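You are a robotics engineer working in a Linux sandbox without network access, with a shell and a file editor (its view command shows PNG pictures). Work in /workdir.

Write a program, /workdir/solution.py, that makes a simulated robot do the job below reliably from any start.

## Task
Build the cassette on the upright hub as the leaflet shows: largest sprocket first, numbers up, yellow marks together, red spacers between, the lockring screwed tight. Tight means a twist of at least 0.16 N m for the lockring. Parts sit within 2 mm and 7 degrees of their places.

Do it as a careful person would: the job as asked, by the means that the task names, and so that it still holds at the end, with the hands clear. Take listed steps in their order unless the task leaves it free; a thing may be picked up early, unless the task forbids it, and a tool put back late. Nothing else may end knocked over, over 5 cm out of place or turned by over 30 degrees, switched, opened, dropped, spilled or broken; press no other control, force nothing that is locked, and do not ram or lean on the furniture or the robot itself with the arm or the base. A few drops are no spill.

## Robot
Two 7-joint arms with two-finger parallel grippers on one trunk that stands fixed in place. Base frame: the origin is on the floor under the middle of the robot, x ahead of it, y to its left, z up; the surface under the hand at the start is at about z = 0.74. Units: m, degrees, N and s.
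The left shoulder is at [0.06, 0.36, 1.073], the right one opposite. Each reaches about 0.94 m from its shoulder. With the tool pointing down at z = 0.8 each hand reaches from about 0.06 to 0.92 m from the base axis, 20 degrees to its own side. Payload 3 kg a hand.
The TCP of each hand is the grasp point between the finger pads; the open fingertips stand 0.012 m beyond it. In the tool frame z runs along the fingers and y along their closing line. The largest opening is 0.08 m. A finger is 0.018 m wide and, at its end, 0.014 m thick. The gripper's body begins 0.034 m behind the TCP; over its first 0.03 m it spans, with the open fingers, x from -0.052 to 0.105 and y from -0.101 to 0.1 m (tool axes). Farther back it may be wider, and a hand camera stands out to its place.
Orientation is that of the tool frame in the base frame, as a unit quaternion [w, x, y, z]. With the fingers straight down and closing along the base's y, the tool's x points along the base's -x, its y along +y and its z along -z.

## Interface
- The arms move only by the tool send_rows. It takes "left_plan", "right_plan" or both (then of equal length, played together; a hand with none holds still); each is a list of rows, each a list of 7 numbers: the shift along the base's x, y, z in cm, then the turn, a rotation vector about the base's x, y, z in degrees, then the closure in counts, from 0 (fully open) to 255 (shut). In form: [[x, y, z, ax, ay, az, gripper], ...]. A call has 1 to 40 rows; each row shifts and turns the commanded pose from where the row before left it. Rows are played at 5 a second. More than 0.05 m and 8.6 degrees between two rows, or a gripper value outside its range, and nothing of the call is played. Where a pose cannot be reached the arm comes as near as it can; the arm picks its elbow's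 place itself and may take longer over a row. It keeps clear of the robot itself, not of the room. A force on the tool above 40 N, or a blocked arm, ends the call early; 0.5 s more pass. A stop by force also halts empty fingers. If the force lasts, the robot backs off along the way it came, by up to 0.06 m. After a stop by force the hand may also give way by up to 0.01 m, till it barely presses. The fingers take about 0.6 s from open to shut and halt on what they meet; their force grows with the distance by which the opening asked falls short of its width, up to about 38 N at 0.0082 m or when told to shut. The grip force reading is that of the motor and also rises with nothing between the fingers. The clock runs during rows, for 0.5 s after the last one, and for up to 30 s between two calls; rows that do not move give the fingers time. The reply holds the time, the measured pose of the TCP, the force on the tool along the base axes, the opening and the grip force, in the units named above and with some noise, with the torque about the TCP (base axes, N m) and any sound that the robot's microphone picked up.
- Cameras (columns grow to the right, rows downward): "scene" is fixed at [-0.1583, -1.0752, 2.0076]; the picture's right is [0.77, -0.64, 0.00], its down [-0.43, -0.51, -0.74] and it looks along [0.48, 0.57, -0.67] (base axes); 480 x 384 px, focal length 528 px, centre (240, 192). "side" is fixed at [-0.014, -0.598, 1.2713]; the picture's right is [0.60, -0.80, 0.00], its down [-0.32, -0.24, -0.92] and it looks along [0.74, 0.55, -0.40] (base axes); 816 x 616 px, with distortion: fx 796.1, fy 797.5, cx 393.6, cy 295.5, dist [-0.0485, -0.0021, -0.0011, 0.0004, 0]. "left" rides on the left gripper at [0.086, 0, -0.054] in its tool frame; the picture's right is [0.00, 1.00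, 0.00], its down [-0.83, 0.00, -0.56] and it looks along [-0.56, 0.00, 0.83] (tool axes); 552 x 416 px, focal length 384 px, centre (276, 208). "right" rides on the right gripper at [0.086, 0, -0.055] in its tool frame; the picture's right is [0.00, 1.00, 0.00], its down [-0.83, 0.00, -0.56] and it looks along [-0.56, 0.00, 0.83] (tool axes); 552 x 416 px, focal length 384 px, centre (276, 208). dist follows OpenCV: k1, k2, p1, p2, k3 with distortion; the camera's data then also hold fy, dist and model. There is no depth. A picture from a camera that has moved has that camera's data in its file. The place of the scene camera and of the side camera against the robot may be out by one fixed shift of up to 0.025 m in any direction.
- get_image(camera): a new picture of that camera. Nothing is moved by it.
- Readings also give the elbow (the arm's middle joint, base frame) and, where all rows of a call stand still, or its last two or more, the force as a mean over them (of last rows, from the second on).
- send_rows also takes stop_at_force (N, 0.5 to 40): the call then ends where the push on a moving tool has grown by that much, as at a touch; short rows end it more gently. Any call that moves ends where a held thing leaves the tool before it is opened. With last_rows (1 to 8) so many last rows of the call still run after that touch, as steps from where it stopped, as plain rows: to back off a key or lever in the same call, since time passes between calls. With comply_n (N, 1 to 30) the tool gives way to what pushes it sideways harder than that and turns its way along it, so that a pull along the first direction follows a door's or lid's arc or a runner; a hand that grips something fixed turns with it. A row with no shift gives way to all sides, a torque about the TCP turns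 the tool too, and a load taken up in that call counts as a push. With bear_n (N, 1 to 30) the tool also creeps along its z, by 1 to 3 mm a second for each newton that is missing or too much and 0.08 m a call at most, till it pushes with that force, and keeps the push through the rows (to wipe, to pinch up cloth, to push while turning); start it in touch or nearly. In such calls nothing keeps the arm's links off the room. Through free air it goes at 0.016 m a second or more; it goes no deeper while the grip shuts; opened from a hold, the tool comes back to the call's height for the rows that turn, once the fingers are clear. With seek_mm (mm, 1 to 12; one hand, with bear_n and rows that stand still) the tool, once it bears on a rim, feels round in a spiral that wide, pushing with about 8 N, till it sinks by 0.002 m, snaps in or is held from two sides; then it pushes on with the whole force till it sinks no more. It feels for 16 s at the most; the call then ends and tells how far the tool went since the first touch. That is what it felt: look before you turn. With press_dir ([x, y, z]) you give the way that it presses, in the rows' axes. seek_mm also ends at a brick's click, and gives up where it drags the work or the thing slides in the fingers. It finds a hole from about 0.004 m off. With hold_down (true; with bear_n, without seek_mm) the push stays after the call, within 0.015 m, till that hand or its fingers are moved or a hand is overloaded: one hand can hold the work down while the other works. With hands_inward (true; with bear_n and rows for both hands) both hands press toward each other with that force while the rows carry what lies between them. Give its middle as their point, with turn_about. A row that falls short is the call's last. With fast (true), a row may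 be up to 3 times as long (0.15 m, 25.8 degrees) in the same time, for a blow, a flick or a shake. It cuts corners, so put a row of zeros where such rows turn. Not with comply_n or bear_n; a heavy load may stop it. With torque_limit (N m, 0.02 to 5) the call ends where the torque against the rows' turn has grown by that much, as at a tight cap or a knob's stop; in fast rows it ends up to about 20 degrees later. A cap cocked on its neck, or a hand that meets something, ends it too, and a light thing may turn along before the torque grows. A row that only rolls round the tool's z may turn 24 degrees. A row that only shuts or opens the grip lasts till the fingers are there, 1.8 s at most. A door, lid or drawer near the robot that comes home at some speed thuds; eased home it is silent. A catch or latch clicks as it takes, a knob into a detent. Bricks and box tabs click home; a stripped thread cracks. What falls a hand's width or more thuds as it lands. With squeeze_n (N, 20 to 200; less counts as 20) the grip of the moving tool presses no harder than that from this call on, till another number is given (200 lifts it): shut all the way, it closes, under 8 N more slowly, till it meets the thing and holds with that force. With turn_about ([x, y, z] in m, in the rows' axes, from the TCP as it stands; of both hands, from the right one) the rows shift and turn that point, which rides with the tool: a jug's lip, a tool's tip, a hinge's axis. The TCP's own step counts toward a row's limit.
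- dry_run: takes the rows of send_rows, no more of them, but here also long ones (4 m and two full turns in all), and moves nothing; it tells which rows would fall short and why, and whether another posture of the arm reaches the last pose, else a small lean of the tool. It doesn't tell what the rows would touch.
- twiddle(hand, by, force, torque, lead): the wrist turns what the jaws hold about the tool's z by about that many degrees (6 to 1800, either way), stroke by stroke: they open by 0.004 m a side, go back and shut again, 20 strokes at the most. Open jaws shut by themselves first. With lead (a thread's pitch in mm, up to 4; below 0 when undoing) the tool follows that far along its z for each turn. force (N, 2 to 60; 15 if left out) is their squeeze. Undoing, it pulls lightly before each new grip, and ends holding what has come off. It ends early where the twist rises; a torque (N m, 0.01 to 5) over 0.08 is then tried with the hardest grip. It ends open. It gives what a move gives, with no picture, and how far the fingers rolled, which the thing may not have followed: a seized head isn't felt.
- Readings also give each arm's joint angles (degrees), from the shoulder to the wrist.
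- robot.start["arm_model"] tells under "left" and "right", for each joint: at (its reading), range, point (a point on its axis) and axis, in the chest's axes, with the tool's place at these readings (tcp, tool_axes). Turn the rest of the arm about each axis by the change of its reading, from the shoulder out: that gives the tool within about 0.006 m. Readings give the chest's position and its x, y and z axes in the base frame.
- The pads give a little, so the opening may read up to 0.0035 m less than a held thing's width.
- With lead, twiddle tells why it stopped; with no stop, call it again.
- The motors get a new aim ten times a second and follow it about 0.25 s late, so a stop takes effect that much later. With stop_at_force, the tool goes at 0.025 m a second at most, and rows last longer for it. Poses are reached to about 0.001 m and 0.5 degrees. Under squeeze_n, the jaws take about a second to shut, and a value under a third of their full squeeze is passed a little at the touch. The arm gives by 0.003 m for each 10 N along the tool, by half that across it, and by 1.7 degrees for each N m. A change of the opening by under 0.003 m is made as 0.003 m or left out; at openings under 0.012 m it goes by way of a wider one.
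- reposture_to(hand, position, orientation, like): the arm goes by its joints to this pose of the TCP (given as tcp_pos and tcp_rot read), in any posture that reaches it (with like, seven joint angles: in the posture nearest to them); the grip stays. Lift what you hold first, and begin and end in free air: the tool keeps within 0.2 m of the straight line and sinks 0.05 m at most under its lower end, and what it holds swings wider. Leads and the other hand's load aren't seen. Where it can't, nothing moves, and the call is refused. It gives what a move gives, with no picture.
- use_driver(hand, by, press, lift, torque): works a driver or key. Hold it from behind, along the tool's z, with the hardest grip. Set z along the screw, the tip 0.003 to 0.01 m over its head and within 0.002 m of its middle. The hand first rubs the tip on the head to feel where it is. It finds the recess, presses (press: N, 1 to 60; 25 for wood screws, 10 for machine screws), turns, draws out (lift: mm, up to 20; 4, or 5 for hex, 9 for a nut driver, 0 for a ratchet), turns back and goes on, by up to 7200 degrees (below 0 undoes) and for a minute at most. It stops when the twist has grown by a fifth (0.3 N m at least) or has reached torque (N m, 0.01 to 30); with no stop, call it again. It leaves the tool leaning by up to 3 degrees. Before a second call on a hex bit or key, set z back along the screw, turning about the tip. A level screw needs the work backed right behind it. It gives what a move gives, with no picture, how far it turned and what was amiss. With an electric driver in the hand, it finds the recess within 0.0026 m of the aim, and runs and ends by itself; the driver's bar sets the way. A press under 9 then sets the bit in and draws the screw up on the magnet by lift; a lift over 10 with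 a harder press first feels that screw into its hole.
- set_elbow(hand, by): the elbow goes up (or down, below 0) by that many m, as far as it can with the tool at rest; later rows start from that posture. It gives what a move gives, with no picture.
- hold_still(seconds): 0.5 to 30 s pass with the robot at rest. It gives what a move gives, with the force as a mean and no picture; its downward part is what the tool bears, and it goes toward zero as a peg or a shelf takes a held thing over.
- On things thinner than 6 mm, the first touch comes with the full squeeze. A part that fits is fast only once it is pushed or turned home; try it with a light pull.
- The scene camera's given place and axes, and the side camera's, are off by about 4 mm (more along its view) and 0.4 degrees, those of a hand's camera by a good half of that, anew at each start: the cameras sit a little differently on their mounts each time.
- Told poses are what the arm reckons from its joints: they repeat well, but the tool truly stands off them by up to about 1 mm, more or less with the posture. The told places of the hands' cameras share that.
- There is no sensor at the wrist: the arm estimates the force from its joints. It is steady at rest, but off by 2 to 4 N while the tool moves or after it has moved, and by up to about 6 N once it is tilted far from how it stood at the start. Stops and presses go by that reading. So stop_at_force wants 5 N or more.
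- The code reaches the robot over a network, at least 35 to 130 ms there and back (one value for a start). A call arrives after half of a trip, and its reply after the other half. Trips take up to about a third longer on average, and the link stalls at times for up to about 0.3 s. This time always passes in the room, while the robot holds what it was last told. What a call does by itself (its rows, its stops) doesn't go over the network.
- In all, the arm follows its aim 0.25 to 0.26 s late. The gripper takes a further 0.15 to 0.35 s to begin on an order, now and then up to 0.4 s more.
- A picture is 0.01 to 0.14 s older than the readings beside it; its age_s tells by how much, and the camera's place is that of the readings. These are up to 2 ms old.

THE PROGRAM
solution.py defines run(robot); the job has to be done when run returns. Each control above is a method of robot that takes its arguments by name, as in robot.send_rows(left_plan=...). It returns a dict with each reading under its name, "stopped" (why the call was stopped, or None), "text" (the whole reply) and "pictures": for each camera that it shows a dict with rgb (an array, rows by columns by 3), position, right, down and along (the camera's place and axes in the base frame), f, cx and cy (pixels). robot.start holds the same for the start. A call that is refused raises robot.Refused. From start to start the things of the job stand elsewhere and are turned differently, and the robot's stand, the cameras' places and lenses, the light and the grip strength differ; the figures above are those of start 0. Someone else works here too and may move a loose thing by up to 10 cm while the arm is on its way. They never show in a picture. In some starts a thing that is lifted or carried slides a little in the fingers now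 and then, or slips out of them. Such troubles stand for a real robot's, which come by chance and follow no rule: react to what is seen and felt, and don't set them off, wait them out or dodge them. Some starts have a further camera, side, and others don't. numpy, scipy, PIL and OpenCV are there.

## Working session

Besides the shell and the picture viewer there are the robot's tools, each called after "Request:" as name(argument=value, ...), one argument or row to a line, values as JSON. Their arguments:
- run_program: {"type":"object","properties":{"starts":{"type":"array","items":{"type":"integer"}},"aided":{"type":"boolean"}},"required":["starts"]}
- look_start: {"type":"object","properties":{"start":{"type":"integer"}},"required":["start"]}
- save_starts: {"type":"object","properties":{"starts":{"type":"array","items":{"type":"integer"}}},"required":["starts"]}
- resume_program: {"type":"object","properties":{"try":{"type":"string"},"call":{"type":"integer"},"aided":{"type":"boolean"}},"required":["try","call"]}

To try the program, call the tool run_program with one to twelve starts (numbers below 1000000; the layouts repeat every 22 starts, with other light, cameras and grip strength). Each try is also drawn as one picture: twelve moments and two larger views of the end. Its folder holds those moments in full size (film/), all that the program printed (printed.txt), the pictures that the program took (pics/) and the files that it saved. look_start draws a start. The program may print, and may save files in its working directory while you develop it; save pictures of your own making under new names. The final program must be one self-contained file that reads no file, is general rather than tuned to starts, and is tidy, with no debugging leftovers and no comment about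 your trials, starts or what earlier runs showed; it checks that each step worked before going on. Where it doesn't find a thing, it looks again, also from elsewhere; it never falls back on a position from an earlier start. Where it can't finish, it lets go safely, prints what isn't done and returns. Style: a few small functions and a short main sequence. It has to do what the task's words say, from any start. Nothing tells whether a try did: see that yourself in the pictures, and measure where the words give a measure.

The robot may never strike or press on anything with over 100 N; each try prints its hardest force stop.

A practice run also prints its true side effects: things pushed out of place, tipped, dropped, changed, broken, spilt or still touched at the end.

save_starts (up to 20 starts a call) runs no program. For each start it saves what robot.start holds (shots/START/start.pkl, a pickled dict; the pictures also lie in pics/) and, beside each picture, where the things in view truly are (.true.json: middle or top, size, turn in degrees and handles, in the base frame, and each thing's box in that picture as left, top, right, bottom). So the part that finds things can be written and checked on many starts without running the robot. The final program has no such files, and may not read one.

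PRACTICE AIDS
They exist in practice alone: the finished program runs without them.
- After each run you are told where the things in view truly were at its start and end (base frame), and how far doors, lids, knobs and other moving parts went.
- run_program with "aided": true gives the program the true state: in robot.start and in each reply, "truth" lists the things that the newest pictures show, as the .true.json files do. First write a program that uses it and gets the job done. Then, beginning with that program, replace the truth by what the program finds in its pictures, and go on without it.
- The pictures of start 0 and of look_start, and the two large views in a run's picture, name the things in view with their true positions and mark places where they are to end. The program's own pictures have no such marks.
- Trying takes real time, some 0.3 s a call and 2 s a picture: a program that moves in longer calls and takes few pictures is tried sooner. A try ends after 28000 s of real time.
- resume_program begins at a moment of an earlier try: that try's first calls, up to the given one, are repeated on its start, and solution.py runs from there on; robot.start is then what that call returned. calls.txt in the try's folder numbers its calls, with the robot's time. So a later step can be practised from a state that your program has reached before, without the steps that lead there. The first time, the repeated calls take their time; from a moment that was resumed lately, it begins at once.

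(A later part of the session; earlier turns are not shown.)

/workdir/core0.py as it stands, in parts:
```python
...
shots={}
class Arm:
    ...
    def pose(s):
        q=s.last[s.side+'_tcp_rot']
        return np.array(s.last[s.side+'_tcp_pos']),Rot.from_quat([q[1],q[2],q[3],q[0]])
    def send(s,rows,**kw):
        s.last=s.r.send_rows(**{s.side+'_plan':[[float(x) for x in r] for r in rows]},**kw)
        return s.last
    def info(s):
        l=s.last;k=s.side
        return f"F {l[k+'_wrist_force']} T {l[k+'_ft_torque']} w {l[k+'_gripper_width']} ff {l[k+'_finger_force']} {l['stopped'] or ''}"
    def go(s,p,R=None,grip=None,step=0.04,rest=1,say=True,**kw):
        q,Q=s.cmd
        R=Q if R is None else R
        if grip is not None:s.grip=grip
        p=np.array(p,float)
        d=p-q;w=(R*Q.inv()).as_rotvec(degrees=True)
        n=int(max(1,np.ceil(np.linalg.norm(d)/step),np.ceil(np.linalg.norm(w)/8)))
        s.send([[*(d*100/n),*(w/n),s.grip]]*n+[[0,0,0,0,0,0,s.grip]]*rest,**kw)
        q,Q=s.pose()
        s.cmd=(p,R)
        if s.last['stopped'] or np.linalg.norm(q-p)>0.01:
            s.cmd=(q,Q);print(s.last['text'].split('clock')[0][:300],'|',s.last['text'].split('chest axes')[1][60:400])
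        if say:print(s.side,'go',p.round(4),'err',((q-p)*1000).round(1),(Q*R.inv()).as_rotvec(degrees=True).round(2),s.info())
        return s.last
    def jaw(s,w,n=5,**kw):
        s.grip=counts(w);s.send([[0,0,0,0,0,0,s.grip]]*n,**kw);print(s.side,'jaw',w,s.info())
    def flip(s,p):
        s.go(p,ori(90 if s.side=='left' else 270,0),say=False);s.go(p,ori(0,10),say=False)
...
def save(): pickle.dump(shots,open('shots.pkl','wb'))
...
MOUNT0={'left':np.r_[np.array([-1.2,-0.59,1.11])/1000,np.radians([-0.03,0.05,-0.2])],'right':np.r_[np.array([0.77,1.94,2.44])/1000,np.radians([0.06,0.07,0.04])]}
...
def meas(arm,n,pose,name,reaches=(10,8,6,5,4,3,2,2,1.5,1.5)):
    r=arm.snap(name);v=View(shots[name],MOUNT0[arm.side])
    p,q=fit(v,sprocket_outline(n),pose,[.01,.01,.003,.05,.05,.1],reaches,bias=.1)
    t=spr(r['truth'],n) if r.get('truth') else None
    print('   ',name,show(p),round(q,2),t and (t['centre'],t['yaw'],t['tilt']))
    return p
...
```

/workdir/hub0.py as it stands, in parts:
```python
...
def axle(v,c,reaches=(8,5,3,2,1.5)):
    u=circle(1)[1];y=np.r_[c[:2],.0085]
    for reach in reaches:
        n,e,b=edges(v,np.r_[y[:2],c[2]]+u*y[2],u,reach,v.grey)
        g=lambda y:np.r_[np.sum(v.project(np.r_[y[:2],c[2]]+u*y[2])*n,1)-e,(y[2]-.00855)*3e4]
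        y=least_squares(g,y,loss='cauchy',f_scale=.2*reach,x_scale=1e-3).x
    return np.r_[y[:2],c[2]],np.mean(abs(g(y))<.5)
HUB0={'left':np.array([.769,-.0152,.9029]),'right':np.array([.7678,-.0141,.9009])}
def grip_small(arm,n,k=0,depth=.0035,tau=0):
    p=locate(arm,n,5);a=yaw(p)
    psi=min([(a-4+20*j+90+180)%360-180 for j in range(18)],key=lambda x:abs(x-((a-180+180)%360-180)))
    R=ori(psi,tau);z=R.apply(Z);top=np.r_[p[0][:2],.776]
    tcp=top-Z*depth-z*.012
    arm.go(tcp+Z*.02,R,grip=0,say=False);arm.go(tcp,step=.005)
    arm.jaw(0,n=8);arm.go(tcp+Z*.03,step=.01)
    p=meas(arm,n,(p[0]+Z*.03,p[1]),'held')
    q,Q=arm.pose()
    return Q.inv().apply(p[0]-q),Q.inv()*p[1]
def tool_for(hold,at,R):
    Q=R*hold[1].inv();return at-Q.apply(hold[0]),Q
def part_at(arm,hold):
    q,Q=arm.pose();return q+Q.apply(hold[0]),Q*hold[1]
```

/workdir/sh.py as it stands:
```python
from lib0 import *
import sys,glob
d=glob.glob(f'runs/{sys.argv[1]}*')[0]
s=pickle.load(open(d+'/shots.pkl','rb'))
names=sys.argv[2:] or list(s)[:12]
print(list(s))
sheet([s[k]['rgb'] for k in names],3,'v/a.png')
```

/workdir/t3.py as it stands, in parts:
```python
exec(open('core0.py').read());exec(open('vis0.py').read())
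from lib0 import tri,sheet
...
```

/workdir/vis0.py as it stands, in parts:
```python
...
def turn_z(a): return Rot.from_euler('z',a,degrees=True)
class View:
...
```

```bash
cd /workdir; cut -c1-200 runs/010_start0/printed.txt; python sh.py 010 0.008a 0.008c 0.006a 0.006c
```

```text
    16loc [ 691.33 -357.46  776.32] [147.91  -0.22   0.16] 1.0 ([0.691, -0.358, 0.775], -122.0, 0)
== depth 0.008
right go [ 0.6913 -0.3575  0.78  ] err [ 0.1 -0.1  0. ] [ 0.08  0.33 -0.03] F [-1.3, -1.4, 0.9] T [0.31, -0.15, 0.02] w 0.0802 ff 0.0 
right jaw 0 F [-1.1, -1.4, 0.9] T [0.31, -0.13, 0.03] w 0.0692 ff 38.0 
    0.008a [ 691.61 -356.61  776.1 ] [147.82   0.56  -0.04] 0.96 ([0.692, -0.358, 0.775], -122.0, 1)
right go [ 0.6913 -0.3575  0.781 ] err [-0.  -0.1  0.2] [ 0.08  0.33 -0.03] F [-0.9, -1.2, 1.0] T [0.34, -0.14, 0.03] w 0.0692 ff 38.2 
    0.008b [ 691.49 -356.81  777.3 ] [147.82   0.57  -0.03] 0.96 ([0.692, -0.358, 0.776], -122.0, 1)
right go [ 0.6913 -0.3575  0.79  ] err [-0.  -0.1  0.1] [ 0.08  0.33 -0.03] F [-0.6, -1.4, 0.3] T [0.2, -0.13, -0.1] w 0.0692 ff 38.0 
    0.008c [ 691.52 -356.88  786.78] [147.8    0.6   -0.04] 0.94 ([0.692, -0.358, 0.786], -122.0, 1)
right go [ 0.6913 -0.3575  0.79  ] err [-0.  -0.1  0. ] [ 0.08  0.33 -0.03] F [-0.4, -1.4, 0.3] T [0.21, -0.11, -0.1] w 0.0692 ff 37.7 
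    0.008d [ 691.51 -356.88  786.68] [147.79   0.6   -0.04] 0.96 ([0.692, -0.358, 0.786], -122.0, 1)
right go [ 0.6913 -0.3575  0.7803] err [-0.1 -0.1  0.2] [ 0.08  0.33 -0.03] F [0.7, -0.7, 0.4] T [0.24, 0.03, 0.04] w 0.0692 ff 37.9 
right jaw 0.08 F [0.6, -0.7, 0.6] T [0.25, 0.02, 0.03] w 0.0802 ff 0.1 
    0.008e [ 691.6  -356.91  775.77] [147.76  -0.03   0.18] 1.0 ([0.692, -0.358, 0.775], -122.0, 0)
== depth 0.006
right go [ 0.6916 -0.3569  0.782 ] err [-0.2 -0.3  0.4] [ 0.11 -0.03 -0.  ] F [-0.2, -0.4, -0.6] T [0.02, 0.04, 0.08] w 0.0802 ff 0.0 
right jaw 0 F [-0.3, -0.1, -0.8] T [-0.05, 0.03, 0.09] w 0.0692 ff 37.9 
    0.006a [ 691.76 -356.55  776.12] [147.06   0.35   0.01] 0.95 ([0.692, -0.357, 0.775], -123.0, 0)
right go [ 0.6916 -0.3569  0.783 ] err [-0.2 -0.4  0.3] [ 0.  0. -0.] F [-0.4, -0.5, -1.1] T [0.01, 0.05, 0.06] w 0.0692 ff 38.5 
    0.006b [ 691.99 -356.45  776.99] [147.04   0.33  -0.01] 0.95 ([0.692, -0.357, 0.776], -123.0, 0)
right go [ 0.6916 -0.3569  0.792 ] err [-0.1 -0.2  0.3] [ 0.  0. -0.] F [0.6, -0.3, -1.3] T [0.19, 0.1, -0.04] w 0.0692 ff 38.0 
    0.006c [ 692.23 -356.13  785.99] [147.04   0.37   0.02] 0.95 ([0.692, -0.357, 0.785], -123.0, 0)
right go [ 0.6916 -0.3569  0.792 ] err [ 0.  -0.2  0.3] [ 0.  0. -0.] F [0.5, -0.3, -1.2] T [0.19, 0.09, -0.05] w 0.0692 ff 38.1 
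    0.006d [ 692.2  -356.11  785.87] [147.03   0.35   0.01] 0.94 ([0.692, -0.357, 0.785], -123.0, 0)
right go [ 0.6916 -0.3569  0.7823] err [ 0.2 -0.4  0.9] [ 0.  0. -0.] F [1.2, -0.4, -0.4] T [0.17, 0.15, -0.05] w 0.0692 ff 37.7 
right jaw 0.08 F [0.7, -0.5, -0.2] T [0.22, 0.13, -0.09] w 0.0802 ff 0.1 
    0.006e [ 692.18 -356.67  775.85] [147.06  -0.05   0.21] 1.0 ([0.692, -0.358, 0.775], -123.0, 0)
== depth 0.005
right go [ 0.6922 -0.3567  0.783 ] err [-0.4 -0.5  0.6] [ 0.03  0.11 -0.13] F [0.3, -0.7, -0.4] T [0.17, -0.01, -0.11] w 0.0802 ff 0.0 
right jaw 0 F [0.0, -0.8, -0.2] T [0.1, -0.06, -0.08] w 0.0692 ff 38.1 
    0.005a [ 692.67 -356.69  776.13] [146.9    0.21   0.05] 0.96 ([0.693, -0.357, 0.775], -123.0, 0)
right go [ 0.6922 -0.3567  0.784 ] err [ 0.1 -0.7  0.3] [-0.11  0.03 -0.13] F [-0.1, -0.5, -0.3] T [0.11, -0.05, -0.05] w 0.0692 ff 37.4 
    0.005b [ 692.68 -356.68  777.02] [146.91   0.23   0.04] 0.96 ([0.693, -0.358, 0.776], -123.0, 0)
right go [ 0.6922 -0.3567  0.793 ] err [-0.1 -0.6  0.7] [-0.11  0.03 -0.13] F [-0.2, 0.0, -0.2] T [0.11, 0.02, 0.07] w 0.0692 ff 37.9 
    0.005c [ 692.55 -356.69  786.11] [146.89   0.22   0.05] 0.96 ([0.693, -0.358, 0.785], -123.0, 0)
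right go [ 0.6922 -0.3567  0.793 ] err [-0.1 -0.6  0.7] [-0.11  0.03 -0.13] F [-0.2, 0.1, -0.1] T [0.11, 0.02, 0.06] w 0.0692 ff 37.6 
    0.005d [ 692.57 -356.78  786.01] [146.88   0.2    0.04] 0.96 ([0.693, -0.358, 0.785], -123.0, 0)
right go [ 0.6922 -0.3567  0.7833] err [ 0.1 -0.7  0.9] [-0.11  0.03 -0.13] F [-0.6, 0.5, -0.8] T [0.15, 0.14, 0.05] w 0.0692 ff 38.1 
right jaw 0.08 F [-0.3, 0.5, -0.5] T [0.15, 0.17, 0.04] w 0.0802 ff 0.0 
    0.005e [ 692.64 -356.6   776.01] [146.85  -0.02   0.21] 0.99 ([0.693, -0.358, 0.775], -123.0, 0)
== depth 0.004
right go [ 0.6926 -0.3566  0.784 ] err [-0.  -0.5  1. ] [-0.11  0.03  0.08] F [0.7, 1.1, -0.5] T [0.15, 0.07, 0.01] w 0.0802 ff 0.1 
right jaw 0 F [0.4, 0.9, -0.6] T [0.12, 0.09, 0.01] w 0.0692 ff 38.2 
    0.004a [ 692.94 -356.4   776.12] [146.28   0.33   0.1 ] 0.96 ([0.693, -0.357, 0.775], -124.0, 0)
right go [ 0.6926 -0.3566  0.785 ] err [-0.4 -0.7  0.9] [-0.2   0.17  0.08] F [0.5, 1.1, -0.5] T [0.09, 0.1, -0.05] w 0.0692 ff 38.3 
    0.004b [ 693.04 -356.64  776.91] [146.3    0.35   0.08] 0.96 ([0.693, -0.357, 0.776], -124.0, 0)
right go [ 0.6926 -0.3566  0.794 ] err [-0.1  0.1  1.6] [-0.2   0.17  0.08] F [0.5, 1.1, -0.8] T [-0.04, 0.17, -0.04] w 0.0692 ff 38.1 
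    0.004c [ 693.34 -355.63  786.81] [146.28   0.36   0.1 ] 0.96 ([0.693, -0.357, 0.786], -124.0, 0)
right go [ 0.6926 -0.3566  0.794 ] err [-0.1  0.1  1.6] [-0.2   0.17  0.08] F [0.5, 1.1, -0.9] T [-0.03, 0.15, -0.05] w 0.0692 ff 38.2 
    0.004d [ 693.35 -355.71  786.71] [146.25   0.36   0.09] 0.95 ([0.694, -0.357, 0.786], -124.0, 0)
right go [ 0.6926 -0.3566  0.7843] err [-0.3 -0.5  1.5] [-0.2   0.17  0.08] F [0.3, 0.0, -0.6] T [0.04, 0.11, 0.04] w 0.0692 ff 38.2 
right jaw 0.08 F [0.6, 0.2, -0.6] T [0.04, 0.1, 0.04] w 0.0802 ff 0.1 
    0.004e [ 692.88 -356.42  775.85] [146.23  -0.03   0.2 ] 1.0 ([0.693, -0.357, 0.775], -124.0, 0)
== depth 0.0035
right go [ 0.6929 -0.3564  0.7845] err [ 0.2 -0.4  1.3] [-0.2   0.17  0.23] F [0.9, 1.0, 0.0] T [0.04, 0.14, -0.08] w 0.0802 ff 0.1 
right jaw 0 F [1.2, 1.3, 0.2] T [0.0, 0.18, -0.07] w 0.0692 ff 38.1 
    0.0035a [ 693.35 -356.31  776.05] [145.77   0.24   0.15] 0.96 ([0.693, -0.357, 0.775], -124.0, 0)
right go [ 0.6929 -0.3564  0.7855] err [-0.3 -0.5  1.1] [-0.2   0.17  0.23] F [1.1, 1.4, 0.4] T [0.05, 0.19, -0.05] w 0.0692 ff 38.2 
    0.0035b [ 693.17 -356.22  776.96] [145.78   0.25   0.13] 0.96 ([0.693, -0.357, 0.776], -124.0, 0)
right go [ 0.6929 -0.3564  0.7945] err [-0.5 -0.4  1.8] [-0.2   0.17  0.23] F [1.1, 1.7, 0.1] T [0.03, 0.01, 0.08] w 0.0692 ff 37.8 
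    0.0035c [ 692.86 -356.29  786.17] [145.75   0.26   0.13] 0.96 ([0.693, -0.357, 0.785], -124.0, 0)
right go [ 0.6929 -0.3564  0.7945] err [-0.5 -0.4  1.8] [-0.2   0.17  0.23] F [1.2, 1.6, 0.1] T [0.03, 0.02, 0.08] w 0.0692 ff 38.0 
    0.0035d [ 692.85 -356.28  786.15] [145.75   0.26   0.13] 0.96 ([0.693, -0.357, 0.785], -124.0, 0)
right go [ 0.6929 -0.3564  0.7848] err [-0.1 -0.7  1.7] [-0.2   0.17  0.23] F [0.7, 1.4, 1.0] T [-0.07, 0.04, 0.04] w 0.0692 ff 37.2 
right jaw 0.08 F [0.6, 1.4, 1.3] T [-0.08, 0.05, 0.03] w 0.0802 ff 0.0 
    0.0035e [ 692.93 -356.1   776.07] [145.7   -0.02   0.21] 1.0 ([0.693, -0.357, 0.775], -124.0, 0)
== depth 0.003
right go [ 0.6929 -0.3561  0.785 ] err [ 0.4 -0.4  2.1] [-0.19  0.17  0.17] F [0.4, 0.1, -0.2] T [-0.02, 0.11, -0.01] w 0.0802 ff 0.0 
right jaw 0 F [-0.7, -0.2, 0.5] T [0.05, 0.13, -0.1] w 0.0304 ff 38.1 
    0.003a [ 697.17 -358.32  779.81] [144.01   1.16  -2.63] 0.11 ([0.681, -0.369, 0.77], -136.0, 33)
right go [ 0.6929 -0.3561  0.786 ] err [-0.6 -1.4  0.7] [ 0.03  0.11 -0.19] F [-0.2, -0.9, -0.4] T [0.02, 0.14, -0.11] w 0.0304 ff 37.8 
    0.003b [ 693.99 -357.03  777.01] [143.79   1.26  -2.26] 0.06 ([0.681, -0.369, 0.77], -136.0, 33)
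right go [ 0.6929 -0.3561  0.795 ] err [ 0.9 -3.2  6.8] [-0.67  0.17  0.06] F [-2.9, -4.0, 7.7] T [-0.43, 0.48, -0.12] w 0.0061 ff 37.9 
    0.003c [ 693.   -356.51  783.73] [145.72  -2.05   4.18] 0.07 ([0.689, -0.368, 0.782], -144.0, 64)
['16loc', '0.008a', '0.008b', '0.008c', '0.008d', '0.008e', '0.006a', '0.006b', '0.006c', '0.006d', '0.006e', '0.005a', '0.005b', '0.005c', '0.005d', '0.005e', '0.004a', '0.004b', '0.004c', '0.004d', '0.004e', '0.0035a', '0.0035b', '0.0035c', '0.0035d', '0.0035e', '0.003a', '0.003b', '0.003c']
```

```bash
cd /workdir; head -40 runs/010_start0/calls.txt | cut -c1-300; python - <<'E'
import pickle
s=pickle.load(open('runs/003_start0/shots.pkl','rb'));print(s['hub0']['text']);print(s['hub0']['taken'])
E
sed -n 18,75p runs/009_start0/printed.txt | cut -c1-260
```

```text
1 3.2 s send_rows
2 6.3 s send_rows
3 8.1 s send_rows
4 8.2 s get_image
5 9.8 s send_rows
6 11.6 s send_rows
7 14.1 s send_rows
8 14.2 s get_image
9 15.4 s send_rows
10 15.4 s get_image
11 17.0 s send_rows
12 17.1 s get_image
13 21.9 s send_rows
14 22.0 s get_image
15 23.6 s send_rows
16 25.5 s send_rows
17 25.6 s get_image
18 26.6 s send_rows
19 28.4 s send_rows
20 30.9 s send_rows
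21 31.0 s get_image
22 32.2 s send_rows
23 32.2 s get_image
24 33.8 s send_rows
25 33.9 s get_image
26 38.7 s send_rows
27 38.8 s get_image
28 40.4 s send_rows
29 42.3 s send_rows
30 42.4 s get_image
31 43.4 s send_rows
32 45.1 s send_rows
33 47.7 s send_rows
34 47.8 s get_image
35 49.0 s send_rows
36 49.0 s get_image
37 50.6 s send_rows
38 50.7 s get_image
39 55.5 s send_rows
40 55.5 s get_image
taken

right go [ 0.7655 -0.0162  0.9029] err [ 4.  -0.8 13.4] [-0.18  1.77  0.58] F [0.2, -1.0, 0.7] T [0.19, 0.12, -0.02] w 0.0 ff 29.7 stopped in row 6 (right hand): the force on the tool changed by as much as was asked; the commanded pose now lies on the row's li
    i0b [771.74 -14.01 905.75] [-178.71    0.32    3.11] 0.06 ([0.691, -0.358, 0.775], -123.0, 0)
    axle [767.08 -13.84 900.9 ] 0.47540983606557374 rel [ 4.66 -0.17  4.85]
clock: 35.9
left_tcp_pos: [0.6091, 0.1717, 1.162]
left_tcp_rot: [0.0, 0.0, 1.0, 0.0]
left_wrist_force: [0.0, -2.3, -0.2]
left_mean force: [0.6, -2.23, 0.28]
left_ft_torque: [0.12, 0.16, -0.08]
left_gr e: [-3.8, -11.5, 8.4]
right_mean force: [0.12, -2.44, 7.9]
right_ft_torque: [-0.04, 0.11, 0.14]
right_gripper_width: 0.0
right_finger_force: 28.5
right_joint angles: [20.1, 48.6, 7.5, 70.6, 0.3, 53.0, -152.4]
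right_elbow: [0.33, -0.2499, 1.2212]
right joints allow a turn about the tool's z of: [290.0, -70.0]
the right tool went since the first touch: [-0.0078, 0.0035, -0.0001]
chest position: [-0.0004, -0.0001, 1.0729]
chest axes: [[1.0, 0.0, 0.0003], [0.0, 1.0, 0.0003], [-0.0003, -0.0003, 1.0]]
    i0c [760.39 -10.25 901.92] [178.31   0.7    2.54] 0.07 ([0.691, -0.358, 0.775], -123.0, 0)
    axle [766.79 -13.68 900.9 ] 0.6721311475409836 rel [-6.4   3.43  1.02]
right go [ 0.762  -0.0133  0.9191] err [-0.3  2.5 -2.4] [ 0.33 -0.03  0.24] F [0.7, -5.4, 4.0] T [-0.01, 0.13, 0.06] w 0.0 ff 29.5 
right go [ 0.7696 -0.0169  0.9181] err [-3.7  6.9 -1.1] [0.4  0.55 0.43] F [-7.0, -1.5, 7.2] T [0.18, 0.21, -0.09] w 0.0 ff 29.4 
    i1a [766.45  -7.71 902.86] [178.85   2.73   3.88] 0.05 ([0.691, -0.358, 0.775], -123.0, 0)
    axle [766.56 -13.91 900.9 ] 0.6065573770491803 rel [-0.11  6.2   1.96]
 | 
stopped in row 6 (right hand): the force on the tool changed by as much as was asked; the commanded pose now lies on the row's line, as far along as the tool got
right go [ 0.7671 -0.0157  0.9071] err [-1.6  5.8  9.9] [ 2.1   2.52 -1.02] F [-0.5, -2.5, 2.4] T [0.28, 0.13, 0.06] w 0.0 ff 29.4 stopped in row 6 (right hand): the force on the tool changed by as much as was asked; the commanded pose now lies on the row's li
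    i1b [766.13  -7.42 901.45] [178.76   6.19   6.01] 0.06 ([0.691, -0.358, 0.775], -123.0, 0)
    axle [766.75 -13.83 900.9 ] 0.639344262295082 rel [-0.62  6.41  0.55]
clock: 51.4
left_tcp_pos: [0.6091, 0.1716, 1.1621]
left_tcp_rot: [0.0, 0.0, 1.0, 0.0]
left_wrist_force: [-0.5, -1.5, 0.8]
left_mean force: [-0.18, -1.13, 0.75]
left_ft_torque: [-0.07, 0.17, -0.04]
lef [-4.4, -12.8, 9.8]
right_mean force: [0.08, -2.69, 7.72]
right_ft_torque: [-0.11, 0.11, -0.16]
right_gripper_width: 0.0
right_finger_force: 29.7
right_joint angles: [21.0, 46.6, 7.3, 74.9, -2.7, 48.2, -149.8]
right_elbow: [0.3229, -0.248, 1.231]
right joints allow a turn about the tool's z of: [290.0, -70.0]
the right tool went since the first touch: [-0.0082, 0.0011, -0.0012]
chest position: [-0.0005, -0.0001, 1.0729]
chest axes: [[1.0, 0.0, 0.0004], [0.0, 1.0, 0.0003], [-0.0004, -0.0003, 1.0]]
    i1c [758.38  -6.49 901.1 ] [176.46   6.39   4.92] 0.06 ([0.691, -0.358, 0.775], -123.0, 0)
    axle [766.93 -13.9  900.9 ] 0.819672131147541 rel [-8.55  7.41  0.2 ]
right go [ 0.7571 -0.0087  0.9197] err [-1.5  5.5 -3.4] [0.55 0.08 0.39] F [1.1, -1.1, -0.1] T [0.1, 0.15, -0.01] w 0.0 ff 30.0 
right go [ 0.7651 -0.0138  0.9187] err [-2.9  7.2 -2.6] [0.47 0.14 0.76] F [-3.0, 2.2, 2.6] T [-0.04, 0.03, -0.11] w 0.0 ff 29.6 
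    i2a [765.05  -5.36 900.53] [-179.21    3.12    3.94] 0.06 ([0.691, -0.358, 0.775], -123.0, 0)
    axle [767.07 -14.14 900.9 ] 0.7540983606557377 rel [-2.02  8.78 -0.37]
 | d in row 4 (right hand): the force on the tool changed by as much as was asked; the commanded pose now lies on the row's line, as far along as the tool got
right go [ 0.7637 -0.0134  0.9083] err [-0.8  6.2  7.7] [2.36 3.22 0.57] F [-1.3, 0.0, 1.7] T [0.14, 0.02, -0.03] w 0.0 ff 29.9 stopped in row 4 (right hand): the force on the tool changed by as much as was asked; the commanded pose now lies on the row's line,
    i2b [767.24  -5.88 902.2 ] [-179.24    3.91    3.98] 0.06 ([0.691, -0.358, 0.775], -123.0, 0)
    axle [767.1  -14.18 900.9 ] 0.6721311475409836 rel [0.14 8.29 1.3 ]
```

View /workdir/v/a.png

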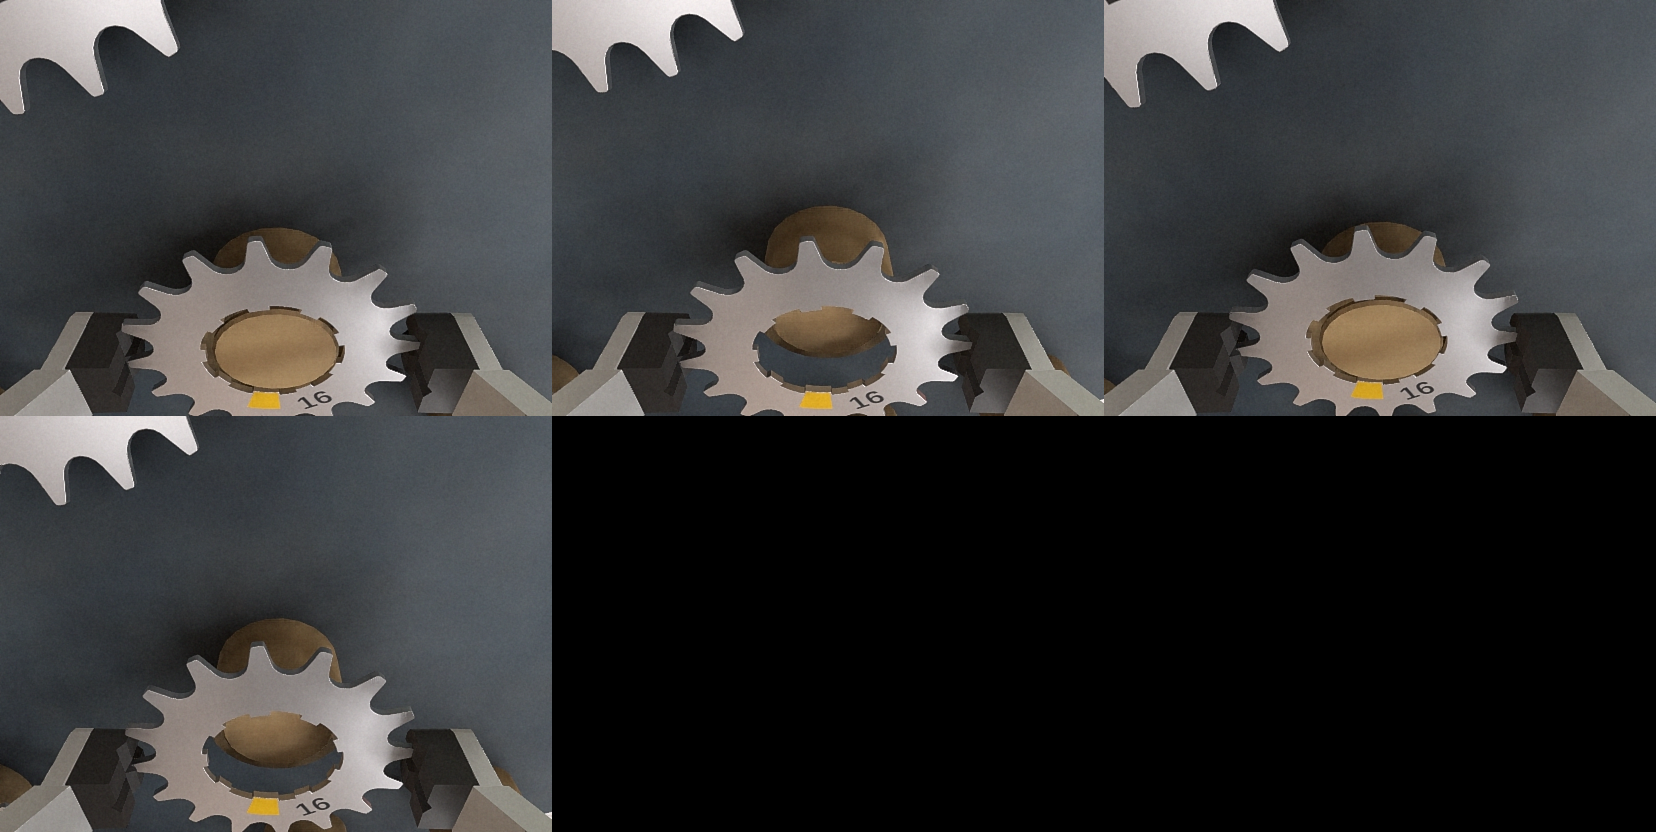

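```bash
cd /workdir; python - <<'E'
s=open('core0.py').read()
s=s.replace("""        q,Q=s.cmd
        R=Q if R is None else R""","""        R=s.cmd[1] if R is None else R
        q,Q=s.cmd if held else s.pose()""").replace("rest=1,say=True,**kw):\n        R=s.cmd","rest=1,say=True,held=False,**kw):\n        R=s.cmd")
s=s.replace("print(s.last['text'].split('clock')[0][:300],'|',s.last['text'].split('chest axes')[1][60:400])","print('  !!',s.last['text'].split('chest axes')[1][50:300].replace('\\n',' '))")
s=s.replace("{l['stopped'] or ''}","{'STOP' if l['stopped'] else ''}")
open('core0.py','w').write(s)
E
sed -i 's/depth=.0035/depth=.005/' hub0.py
cat > e6.py <<'E'
def run(robot):
    Rr=Arm(robot,'right');Rr.flip([0.6,-0.3,1.0]);arm=Rr;n=16
    for k in range(3):
        hold=grip_small(arm,n);print(hold[0],hold[1].as_euler('zxy',degrees=True))
        if arm.last['right_gripper_width']>.06:break
        arm.jaw(.08)
    hub=HUB0['right'].copy();Rh=turn_z(180)
    arm.go(arm.cmd[0]+Z*.13,say=False)
    def hover(name):
        nonlocal hold
        p=meas(arm,n,part_at(arm,hold),name,(5,4,3,2,1.5,1.5));q,Q=arm.pose();hold=(Q.inv().apply(p[0]-q),Q.inv()*p[1])
        c,ql=axle(View(shots[name],MOUNT0['right']),hub);print('    axle',(c*1000).round(2),round(ql,2),'rel',((p[0]-c)*1000).round(2))
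        return c
    arm.go(*tool_for(hold,hub+Z*.02,Rh));hover('h0')
    arm.go(*tool_for(hold,hub+Z*.003,Rh),step=.005);c=hover('h1')
    for k,(dx,dy) in enumerate([(0,0),(.001,0),(0,.001),(-.001,-.001)]):
        t=c+[dx,dy,0];print('== offset',dx,dy)
        arm.go(*tool_for(hold,t+Z*.003,Rh),step=.005);hover(f'i{k}a')
        arm.go(arm.pose()[0]-Z*.010,arm.pose()[1],step=.001,stop_at_force=6);hover(f'i{k}b')
        if arm.last['stopped']:
            arm.send([[0,0,0,0,0,0,255]]*5,bear_n=8,seek_mm=3);print(arm.last['text'].split('turn about')[1][:300].replace('\n',' '),arm.last['clock']);arm.cmd=arm.pose();hover(f'i{k}c')
        arm.go(np.r_[arm.pose()[0][:2],tool_for(hold,t+Z*.004,Rh)[0][2]],arm.pose()[1],step=.004)
    save()
E
cat core0.py vis0.py hub0.py e6.py > solution.py
```

```text
(no output)
```

Request:
run_program(
  starts=[0],
  aided=true,
)

```text
start 0: the program ran to its end; ended at 66 s after 40 calls; force stops 0; side effects: cog is still touched; picture: runs/011_start0/film.png
truly, at the start (base frame, m): cassette sprocket middle [0.845, 0.318, 0.775], turned -73.0 degrees; cassette sprocket middle [0.832, 0.158, 0.775], turned -73.0 degrees; cassette sprocket middle [0.722, 0.355, 0.775], turned -93.0 degrees; cassette sprocket middle [0.714, 0.25, 0.775], turned -109.0 degrees; cassette sprocket middle [0.706, 0.138, 0.775], turned -126.0 degrees; spacer ring middle [0.624, 0.357, 0.775], turned -94.0 degrees; spacer ring middle [0.618, 0.282, 0.775], turned -94.0 degrees; spacer ring middle [0.613, 0.208, 0.775], turned -94.0 degrees; spacer ring middle [0.607, 0.133, 0.775], turned -94.0 degrees; cassette sprocket middle [0.817, -0.209, 0.775], turned -99.0 degrees; cassette sprocket middle [0.816, -0.369, 0.775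], turned -97.0 degrees; cassette sprocket middle [0.686, -0.218, 0.775], turned -122.0 degrees; cassette sprocket middle [0.691, -0.358, 0.775], turned -122.0 degrees; spacer ring middle [0.595, -0.175, 0.775], turned -90.0 degrees; spacer ring middle [0.594, -0.25, 0.775], turned -90.0 degrees; spacer ring middle [0.593, -0.325, 0.775], turned -90.0 degrees
truly, at the end (base frame, m): cassette sprocket middle [0.845, 0.318, 0.775], turned -73.0 degrees; cassette sprocket middle [0.832, 0.158, 0.775], turned -73.0 degrees; cassette sprocket middle [0.722, 0.355, 0.775], turned -93.0 degrees; cassette sprocket middle [0.714, 0.25, 0.775], turned -109.0 degrees; cassette sprocket middle [0.706, 0.138, 0.775], turned -126.0 degrees; spacer ring middle [0.624, 0.357, 0.775], turned -94.0 degrees; spacer ring middle [0.618, 0.282, 0.775], turned -94.0 degrees; spacer ring middle [0.613, 0.208, 0.775], turned -94.0 degrees; spacer ring middle [0.607, 0.133, 0.775], turned -94.0 degrees; cassette sprocket middle [0.817, -0.209, 0.775], turned -99.0 degrees; cassette sprocket middle [0.816, -0.369, 0.775], turned -97.0 degrees; cassette sprocket middle [0.686, -0.218, 0.775], turned -122.0 degrees; cassette sprocket middle [0.769, -0.016, 0.903], turned -90.0 degrees; spacer ring middle [0.595, -0.175, 0.775], turned -90.0 degrees; spacer ring middle [0.594, -0.25, 0.775], turned -90.0 degrees; spacer ring middle [0.593, -0.325, 0.775], turned -90.0 degrees
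904], -88.0, 7)
    axle [766.82 -14.36 900.9 ] 0.98 rel [-0.2   0.92  4.06]
  !! 0.0, 1.0]] stopped in row 8 (right hand): the force on the tool changed by as much as was asked; the commanded pose now lies on the row's line, as far along as the tool got
right go [ 0.7665 -0.0146  0.9014] err [ 0.3 -0.6  5.9] [0. 0. 0.] F [1.5, -1.3, -0.2] T [0.2, 0.18, -0.13] w 0.0688 ff 37.3 STOP
    i2b [767.08 -13.68 901.15] [-179.83    0.19   -0.5 ] 0.16 ([0.768, -0.015, 0.9], -88.0, 7)
    axle [766.18 -14.21 900.9 ] 0.98 rel [0.9  0.53 0.25]
 the tool's z of: [290.0, -50.0] the right tool went since the first touch: [0.0002, 0.0005, -0.0026] chest position: [-0.0001, 0.0002, 1.0729] chest axes: [[1.0, 0.0, 0.0], [0.0, 1.0, 0.0], [0.0, 0.0, 1.0]] stopped in row 5 (right hand): it sank and bears again, or is held from two sides; the comma 52.0
    i2c [767.58 -13.65 865.68] [179.68  -0.06   0.23] 0.5 ([0.768, -0.015, 0.865], -90.0, 0)
    axle [768.62 -12.58 900.9 ] 0.3 rel [ -1.04  -1.07 -35.22]
right go [ 0.7673 -0.0148  0.9113] err [ 0.5 -0.3 -0.4] [0. 0. 0.] F [0.4, -0.2, -0.2] T [0.04, 0.04, 0.07] w 0.0688 ff 36.9 
== offset -0.001 -0.001
right go [ 0.7654 -0.0163  0.9103] err [ 0.4  0.6 -0.3] [-0.06  0.23  0.26] F [0.3, -0.4, 0.5] T [0.11, -0.01, 0.11] w 0.0688 ff 36.5 
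    i3a [765.8  -14.57 903.22] [-179.83   -0.09    0.3 ] 0.55 ([0.766, -0.015, 0.903], -90.0, 0)
    axle [766.92 -14.2  900.9 ] 0.98 rel [-1.13 -0.37  2.32]
  !! 0]] stopped in row 8 (right hand): the force on the tool changed by as much as was asked; the commanded pose now lies on the row's line, as far along as the tool got
right go [ 0.7658 -0.0157  0.9   ] err [0.1 0.1 8. ] [ 0.02 -0.23 -0.11] F [0.1, -0.1, 0.3] T [0.05, -0.02, 0.1] w 0.0688 ff 37.2 STOP
    i3b [766.   -14.58 901.56] [-179.94   -0.04    0.05] 0.52 ([0.766, -0.015, 0.901], -90.0, 0)
    axle [766.27 -14.39 900.9 ] 0.98 rel [-0.26 -0.19  0.66]
 the tool's z of: [290.0, -50.0] the right tool went since the first touch: [0.0019, 0.0002, -0.0358] chest position: [-0.0001, 0.0002, 1.0729] chest axes: [[1.0, 0.0, 0.0], [0.0, 1.0, 0.0], [0.0, 0.0, 1.0]] stopped in row 5 (right hand): it sank and bears again, or is held from two sides; the comma 63.0
    i3c [768.37 -13.91 865.93] [-179.91   -0.12    0.21] 0.5 ([0.769, -0.015, 0.865], -90.0, 0)
    axle [769.24 -13.2  900.9 ] 0.28 rel [ -0.87  -0.7  -34.97]
right go [ 0.7679 -0.0154  0.9109] err [ 0.3 -0.3  0.2] [0. 0. 0.] F [-0.1, 0.1, 0.2] T [-0.04, 0.05, -0.14] w 0.0688 ff 36.8
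```

```bash
cd /workdir; cut -c1-220 runs/011_start0/printed.txt; python sh.py 011 held h0 h1 i0b i1b i2b
```

```text
    16loc [ 690.8  -357.23  776.17] [147.91  -0.21   0.24] 1.0 ([0.691, -0.358, 0.775], -122.0, 0)
right go [ 0.6908 -0.3572  0.783 ] err [-0.   0.3 -0.3] [ 0.16  0.2  -0.15] F [-1.0, -1.4, 1.1] T [0.32, -0.2, 0.01] w 0.0802 ff 0.0 
right jaw 0 F [-0.2, -1.4, 1.3] T [0.27, -0.12, 0.07] w 0.0692 ff 38.1 
right go [ 0.6908 -0.3572  0.813 ] err [0.1 0.2 0.2] [ 0.    0.   -0.04] F [0.6, -0.1, -0.4] T [0.05, 0.06, -0.1] w 0.0692 ff 38.5 
    held [ 691.83 -356.4   806.25] [147.62   0.27  -0.09] 0.93 ([0.692, -0.357, 0.805], -122.0, 0)
[ 0.00056497 -0.00094976  0.00695319] [ -6.25561833  -0.27937029 179.96347363]
right go [ 0.7673 -0.0151  0.9279] err [-0.4  1.  -0.5] [0.15 0.18 0.05] F [0.7, 1.0, -0.6] T [0.13, 0.06, -0.04] w 0.0692 ff 37.6 
    h0 [768.12 -13.19 920.55] [-179.85    0.1     0.11] 0.46 ([0.768, -0.014, 0.92], -90.0, 0)
    axle [766.47 -14.31 900.9 ] 0.44 rel [ 1.66  1.12 19.65]
right go [ 0.7666 -0.015   0.9107] err [ 0.5 -0.6 -0.4] [-0.01  0.1   0.03] F [-0.2, 0.4, 0.0] T [0.1, -0.07, -0.11] w 0.0692 ff 38.2 
    h1 [768.2  -14.48 903.27] [-179.89    0.06    0.15] 0.52 ([0.768, -0.015, 0.903], -90.0, 0)
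    axle [766.67 -14.14 900.9 ] 0.98 rel [ 1.53 -0.34  2.37]
== offset 0 0
right go [ 0.7655 -0.0152  0.9109] err [-0.5  0.5  0.6] [-0.15 -0.32  0.11] F [0.6, 0.3, -0.5] T [0.13, 0.14, -0.18] w 0.0692 ff 37.8 
    i0a [766.21 -13.74 904.44] [-179.88   -0.23   -0.26] 0.53 ([0.766, -0.015, 0.904], -90.0, 1)
    axle [766.88 -14.22 900.9 ] 0.98 rel [-0.67  0.48  3.54]
  !! 0]] stopped in row 9 (right hand): the force on the tool changed by as much as was asked; the commanded pose now lies on the row's line, as far along as the tool got
right go [ 0.765  -0.0147  0.9015] err [0.4 0.2 6.9] [ 0.01 -0.23  0.12] F [0.8, 0.6, 0.5] T [0.0, 0.12, -0.11] w 0.0692 ff 37.8 STOP
    i0b [766.4  -13.51 901.61] [-179.87   -0.18   -0.52] 0.54 ([0.766, -0.014, 0.901], -90.0, 1)
    axle [766.57 -14.27 900.9 ] 0.98 rel [-0.17  0.76  0.71]
 the tool's z of: [290.0, -50.0] the right tool went since the first touch: [0.0021, -0.0008, -0.0362] chest position: [-0.0001, 0.0002, 1.0729] chest axes: [[1.0, 0.0, 0.0], [0.0, 1.0, 0.0], [0.0, 0.0, 1.0]] stopped in 
    i0c [768.56 -14.29 865.88] [-179.87   -0.12    0.13] 0.49 ([0.769, -0.015, 0.865], -90.0, 0)
    axle [769.2  -13.55 900.9 ] 0.26 rel [ -0.64  -0.74 -35.02]
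right go [ 0.7675 -0.0153  0.9113] err [ 0.  0. -0.] [0. 0. 0.] F [1.2, 0.4, 0.1] T [-0.09, 0.08, -0.02] w 0.0688 ff 37.1 
== offset 0.001 0
right go [ 0.7666 -0.0152  0.9103] err [ 0.   0.6 -0.2] [-0.12  0.13  0.13] F [1.0, 0.0, -0.2] T [0.0, 0.16, 0.08] w 0.0688 ff 37.6 
    i1a [767.32 -13.52 903.51] [178.38  -0.34   0.24] 0.19 ([0.767, -0.014, 0.903], -90.0, 7)
    axle [766.3  -14.39 900.9 ] 0.98 rel [1.02 0.87 2.61]
right go [ 0.7666 -0.0146  0.9001] err [ 0.5 -0.5  0. ] [0. 0. 0.] F [0.1, 0.1, 0.0] T [0.18, 0.06, 0.05] w 0.0688 ff 37.2 
    i1b [766.94 -13.54 893.2 ] [177.55  -1.29  -0.53] 0.2 ([0.768, -0.015, 0.892], -90.0, 7)
    axle [766.54 -14.11 900.9 ] 0.87 rel [ 0.4   0.57 -7.7 ]
right go [ 0.7671 -0.0151  0.9118] err [ 0.  -0.2  0.1] [0. 0. 0.] F [0.4, -0.2, -0.4] T [0.21, 0.08, 0.01] w 0.0688 ff 37.0 
== offset 0 0.001
right go [ 0.767  -0.0148  0.9108] err [-0.5  0.2  0.6] [ 0.17  0.   -0.27] F [0.6, -0.2, 0.1] T [0.1, 0.17, -0.1] w 0.0688 ff 36.7 
    i2a [766.62 -13.44 904.96] [-179.58    0.23   -0.25] 0.17 ([0.767, -0.014, 0.904], -88.0, 7)
    axle [766.82 -14.36 900.9 ] 0.98 rel [-0.2   0.92  4.06]
  !! 0.0, 1.0]] stopped in row 8 (right hand): the force on the tool changed by as much as was asked; the commanded pose now lies on the row's line, as far along as the tool got
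right go [ 0.7665 -0.0146  0.9014] err [ 0.3 -0.6  5.9] [0. 0. 0.] F [1.5, -1.3, -0.2] T [0.2, 0.18, -0.13] w 0.0688 ff 37.3 STOP
    i2b [767.08 -13.68 901.15] [-179.83    0.19   -0.5 ] 0.16 ([0.768, -0.015, 0.9], -88.0, 7)
    axle [766.18 -14.21 900.9 ] 0.98 rel [0.9  0.53 0.25]
 the tool's z of: [290.0, -50.0] the right tool went since the first touch: [0.0002, 0.0005, -0.0026] chest position: [-0.0001, 0.0002, 1.0729] chest axes: [[1.0, 0.0, 0.0], [0.0, 1.0, 0.0], [0.0, 0.0, 1.0]] stopped in r
    i2c [767.58 -13.65 865.68] [179.68  -0.06   0.23] 0.5 ([0.768, -0.015, 0.865], -90.0, 0)
    axle [768.62 -12.58 900.9 ] 0.3 rel [ -1.04  -1.07 -35.22]
right go [ 0.7673 -0.0148  0.9113] err [ 0.5 -0.3 -0.4] [0. 0. 0.] F [0.4, -0.2, -0.2] T [0.04, 0.04, 0.07] w 0.0688 ff 36.9 
== offset -0.001 -0.001
right go [ 0.7654 -0.0163  0.9103] err [ 0.4  0.6 -0.3] [-0.06  0.23  0.26] F [0.3, -0.4, 0.5] T [0.11, -0.01, 0.11] w 0.0688 ff 36.5 
    i3a [765.8  -14.57 903.22] [-179.83   -0.09    0.3 ] 0.55 ([0.766, -0.015, 0.903], -90.0, 0)
    axle [766.92 -14.2  900.9 ] 0.98 rel [-1.13 -0.37  2.32]
  !! 0]] stopped in row 8 (right hand): the force on the tool changed by as much as was asked; the commanded pose now lies on the row's line, as far along as the tool got
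right go [ 0.7658 -0.0157  0.9   ] err [0.1 0.1 8. ] [ 0.02 -0.23 -0.11] F [0.1, -0.1, 0.3] T [0.05, -0.02, 0.1] w 0.0688 ff 37.2 STOP
    i3b [766.   -14.58 901.56] [-179.94   -0.04    0.05] 0.52 ([0.766, -0.015, 0.901], -90.0, 0)
    axle [766.27 -14.39 900.9 ] 0.98 rel [-0.26 -0.19  0.66]
 the tool's z of: [290.0, -50.0] the right tool went since the first touch: [0.0019, 0.0002, -0.0358] chest position: [-0.0001, 0.0002, 1.0729] chest axes: [[1.0, 0.0, 0.0], [0.0, 1.0, 0.0], [0.0, 0.0, 1.0]] stopped in r
    i3c [768.37 -13.91 865.93] [-179.91   -0.12    0.21] 0.5 ([0.769, -0.015, 0.865], -90.0, 0)
    axle [769.24 -13.2  900.9 ] 0.28 rel [ -0.87  -0.7  -34.97]
right go [ 0.7679 -0.0154  0.9109] err [ 0.3 -0.3  0.2] [0. 0. 0.] F [-0.1, 0.1, 0.2] T [-0.04, 0.05, -0.14] w 0.0688 ff 36.8 
['16loc', 'held', 'h0', 'h1', 'i0a', 'i0b', 'i0c', 'i1a', 'i1b', 'i2a', 'i2b', 'i2c', 'i3a', 'i3b', 'i3c']
```

View /workdir/v/a.png

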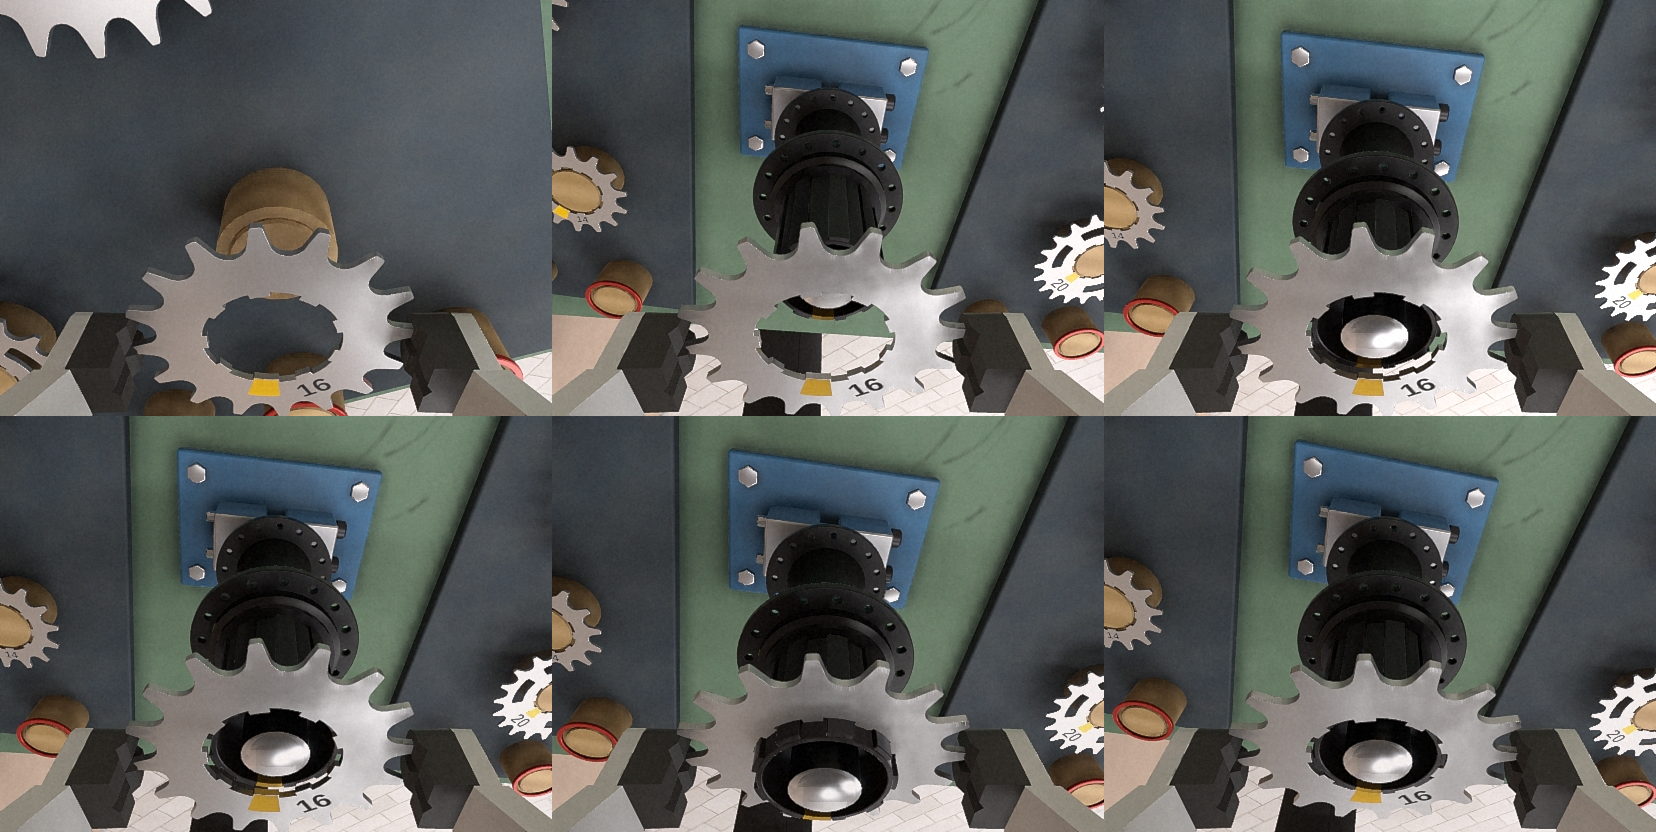

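```bash
cd /workdir; python - <<'E'
import pickle,pprint
s=pickle.load(open('shots/0/start.pkl','rb'))
pprint.pprint(s['arm_model'],width=200,compact=True)
print([k for k in s])
E
```

```text
{'left': {'at': [13.41, 3.21, 5.66, 101.17, -0.33, 75.63, 19.17],
          'axis': [[0.0, 0.0, -1.0], [0.2319, 0.9727, 0.0], [-0.0545, 0.013, -0.9984], [0.3266, 0.9451, -0.0055], [-0.9152, 0.3177, 0.2481], [0.328, 0.9447, 0.0001], [-0.0001, -0.0001, 1.0]],
          'point': [[0.06, 0.36, 0.0], [0.06, 0.36, 0.0], [0.0772, 0.3559, 0.3155], [0.1551, 0.329, 0.3109], [0.526, 0.2007, 0.2956], [0.526, 0.2007, 0.2956], [0.6091, 0.1718, 0.1886]],
          'range': [[-164.0, 164.0], [-99.0, 99.0], [-164.0, 164.0], [6.0, 174.0], [-164.0, 164.0], [-33.0, 179.0], [-209.0, 119.0]],
          'slides': [False, False, False, False, False, False, False],
          'tcp': [0.6091, 0.1718, 0.0886],
          'tool_axes': [[-1.0, -0.0003, -0.0001], [-0.0003, 1.0, 0.0001], [0.0001, 0.0001, -1.0]]},
 'right': {'at': [8.53, -6.67, 5.29, 111.15, 0.65, 75.5, 13.63],
           'axis': [[0.0, 0.0, 1.0], [-0.1483, 0.9889, 0.0], [-0.1149, -0.0172, 0.9932], [-0.2383, 0.9711, -0.0107], [0.9408, 0.2281, -0.2506], [-0.2355, 0.9719, 0.0004], [-0.0003, 0.0003, -1.0]],
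           'point': [[0.06, -0.36, 0.0], [0.06, -0.36, 0.0], [0.0237, -0.3654, 0.3139], [0.1033, -0.3458, 0.3234], [0.4844, -0.2525, 0.307], [0.4844, -0.2525, 0.307], [0.5699, -0.2317, 0.2]],
           'range': [[-164.0, 164.0], [-99.0, 99.0], [-164.0, 164.0], [6.0, 174.0], [-164.0, 164.0], [-33.0, 179.0], [-209.0, 119.0]],
           'slides': [False, False, False, False, False, False, False],
           'tcp': [0.5699, -0.2317, 0.1],
           'tool_axes': [[-1.0, 0.0002, 0.0003], [0.0002, 1.0, 0.0003], [-0.0003, 0.0003, -1.0]]}}
['stopped', 'text', 'clock', 'left_tcp_pos', 'left_tcp_rot', 'left_wrist_force', 'left_ft_torque', 'left_gripper_width', 'left_finger_force', 'left_joint angles', 'left_elbow', 'right_tcp_pos', 'right_tcp_rot', 'right_wrist_force', 'right_ft_torque', 'right_gripper_width', 'right_finger_force', 'right_joint angles', 'right_elbow', 'chest position', 'chest axes', 'pictures', 'arm_model']
```

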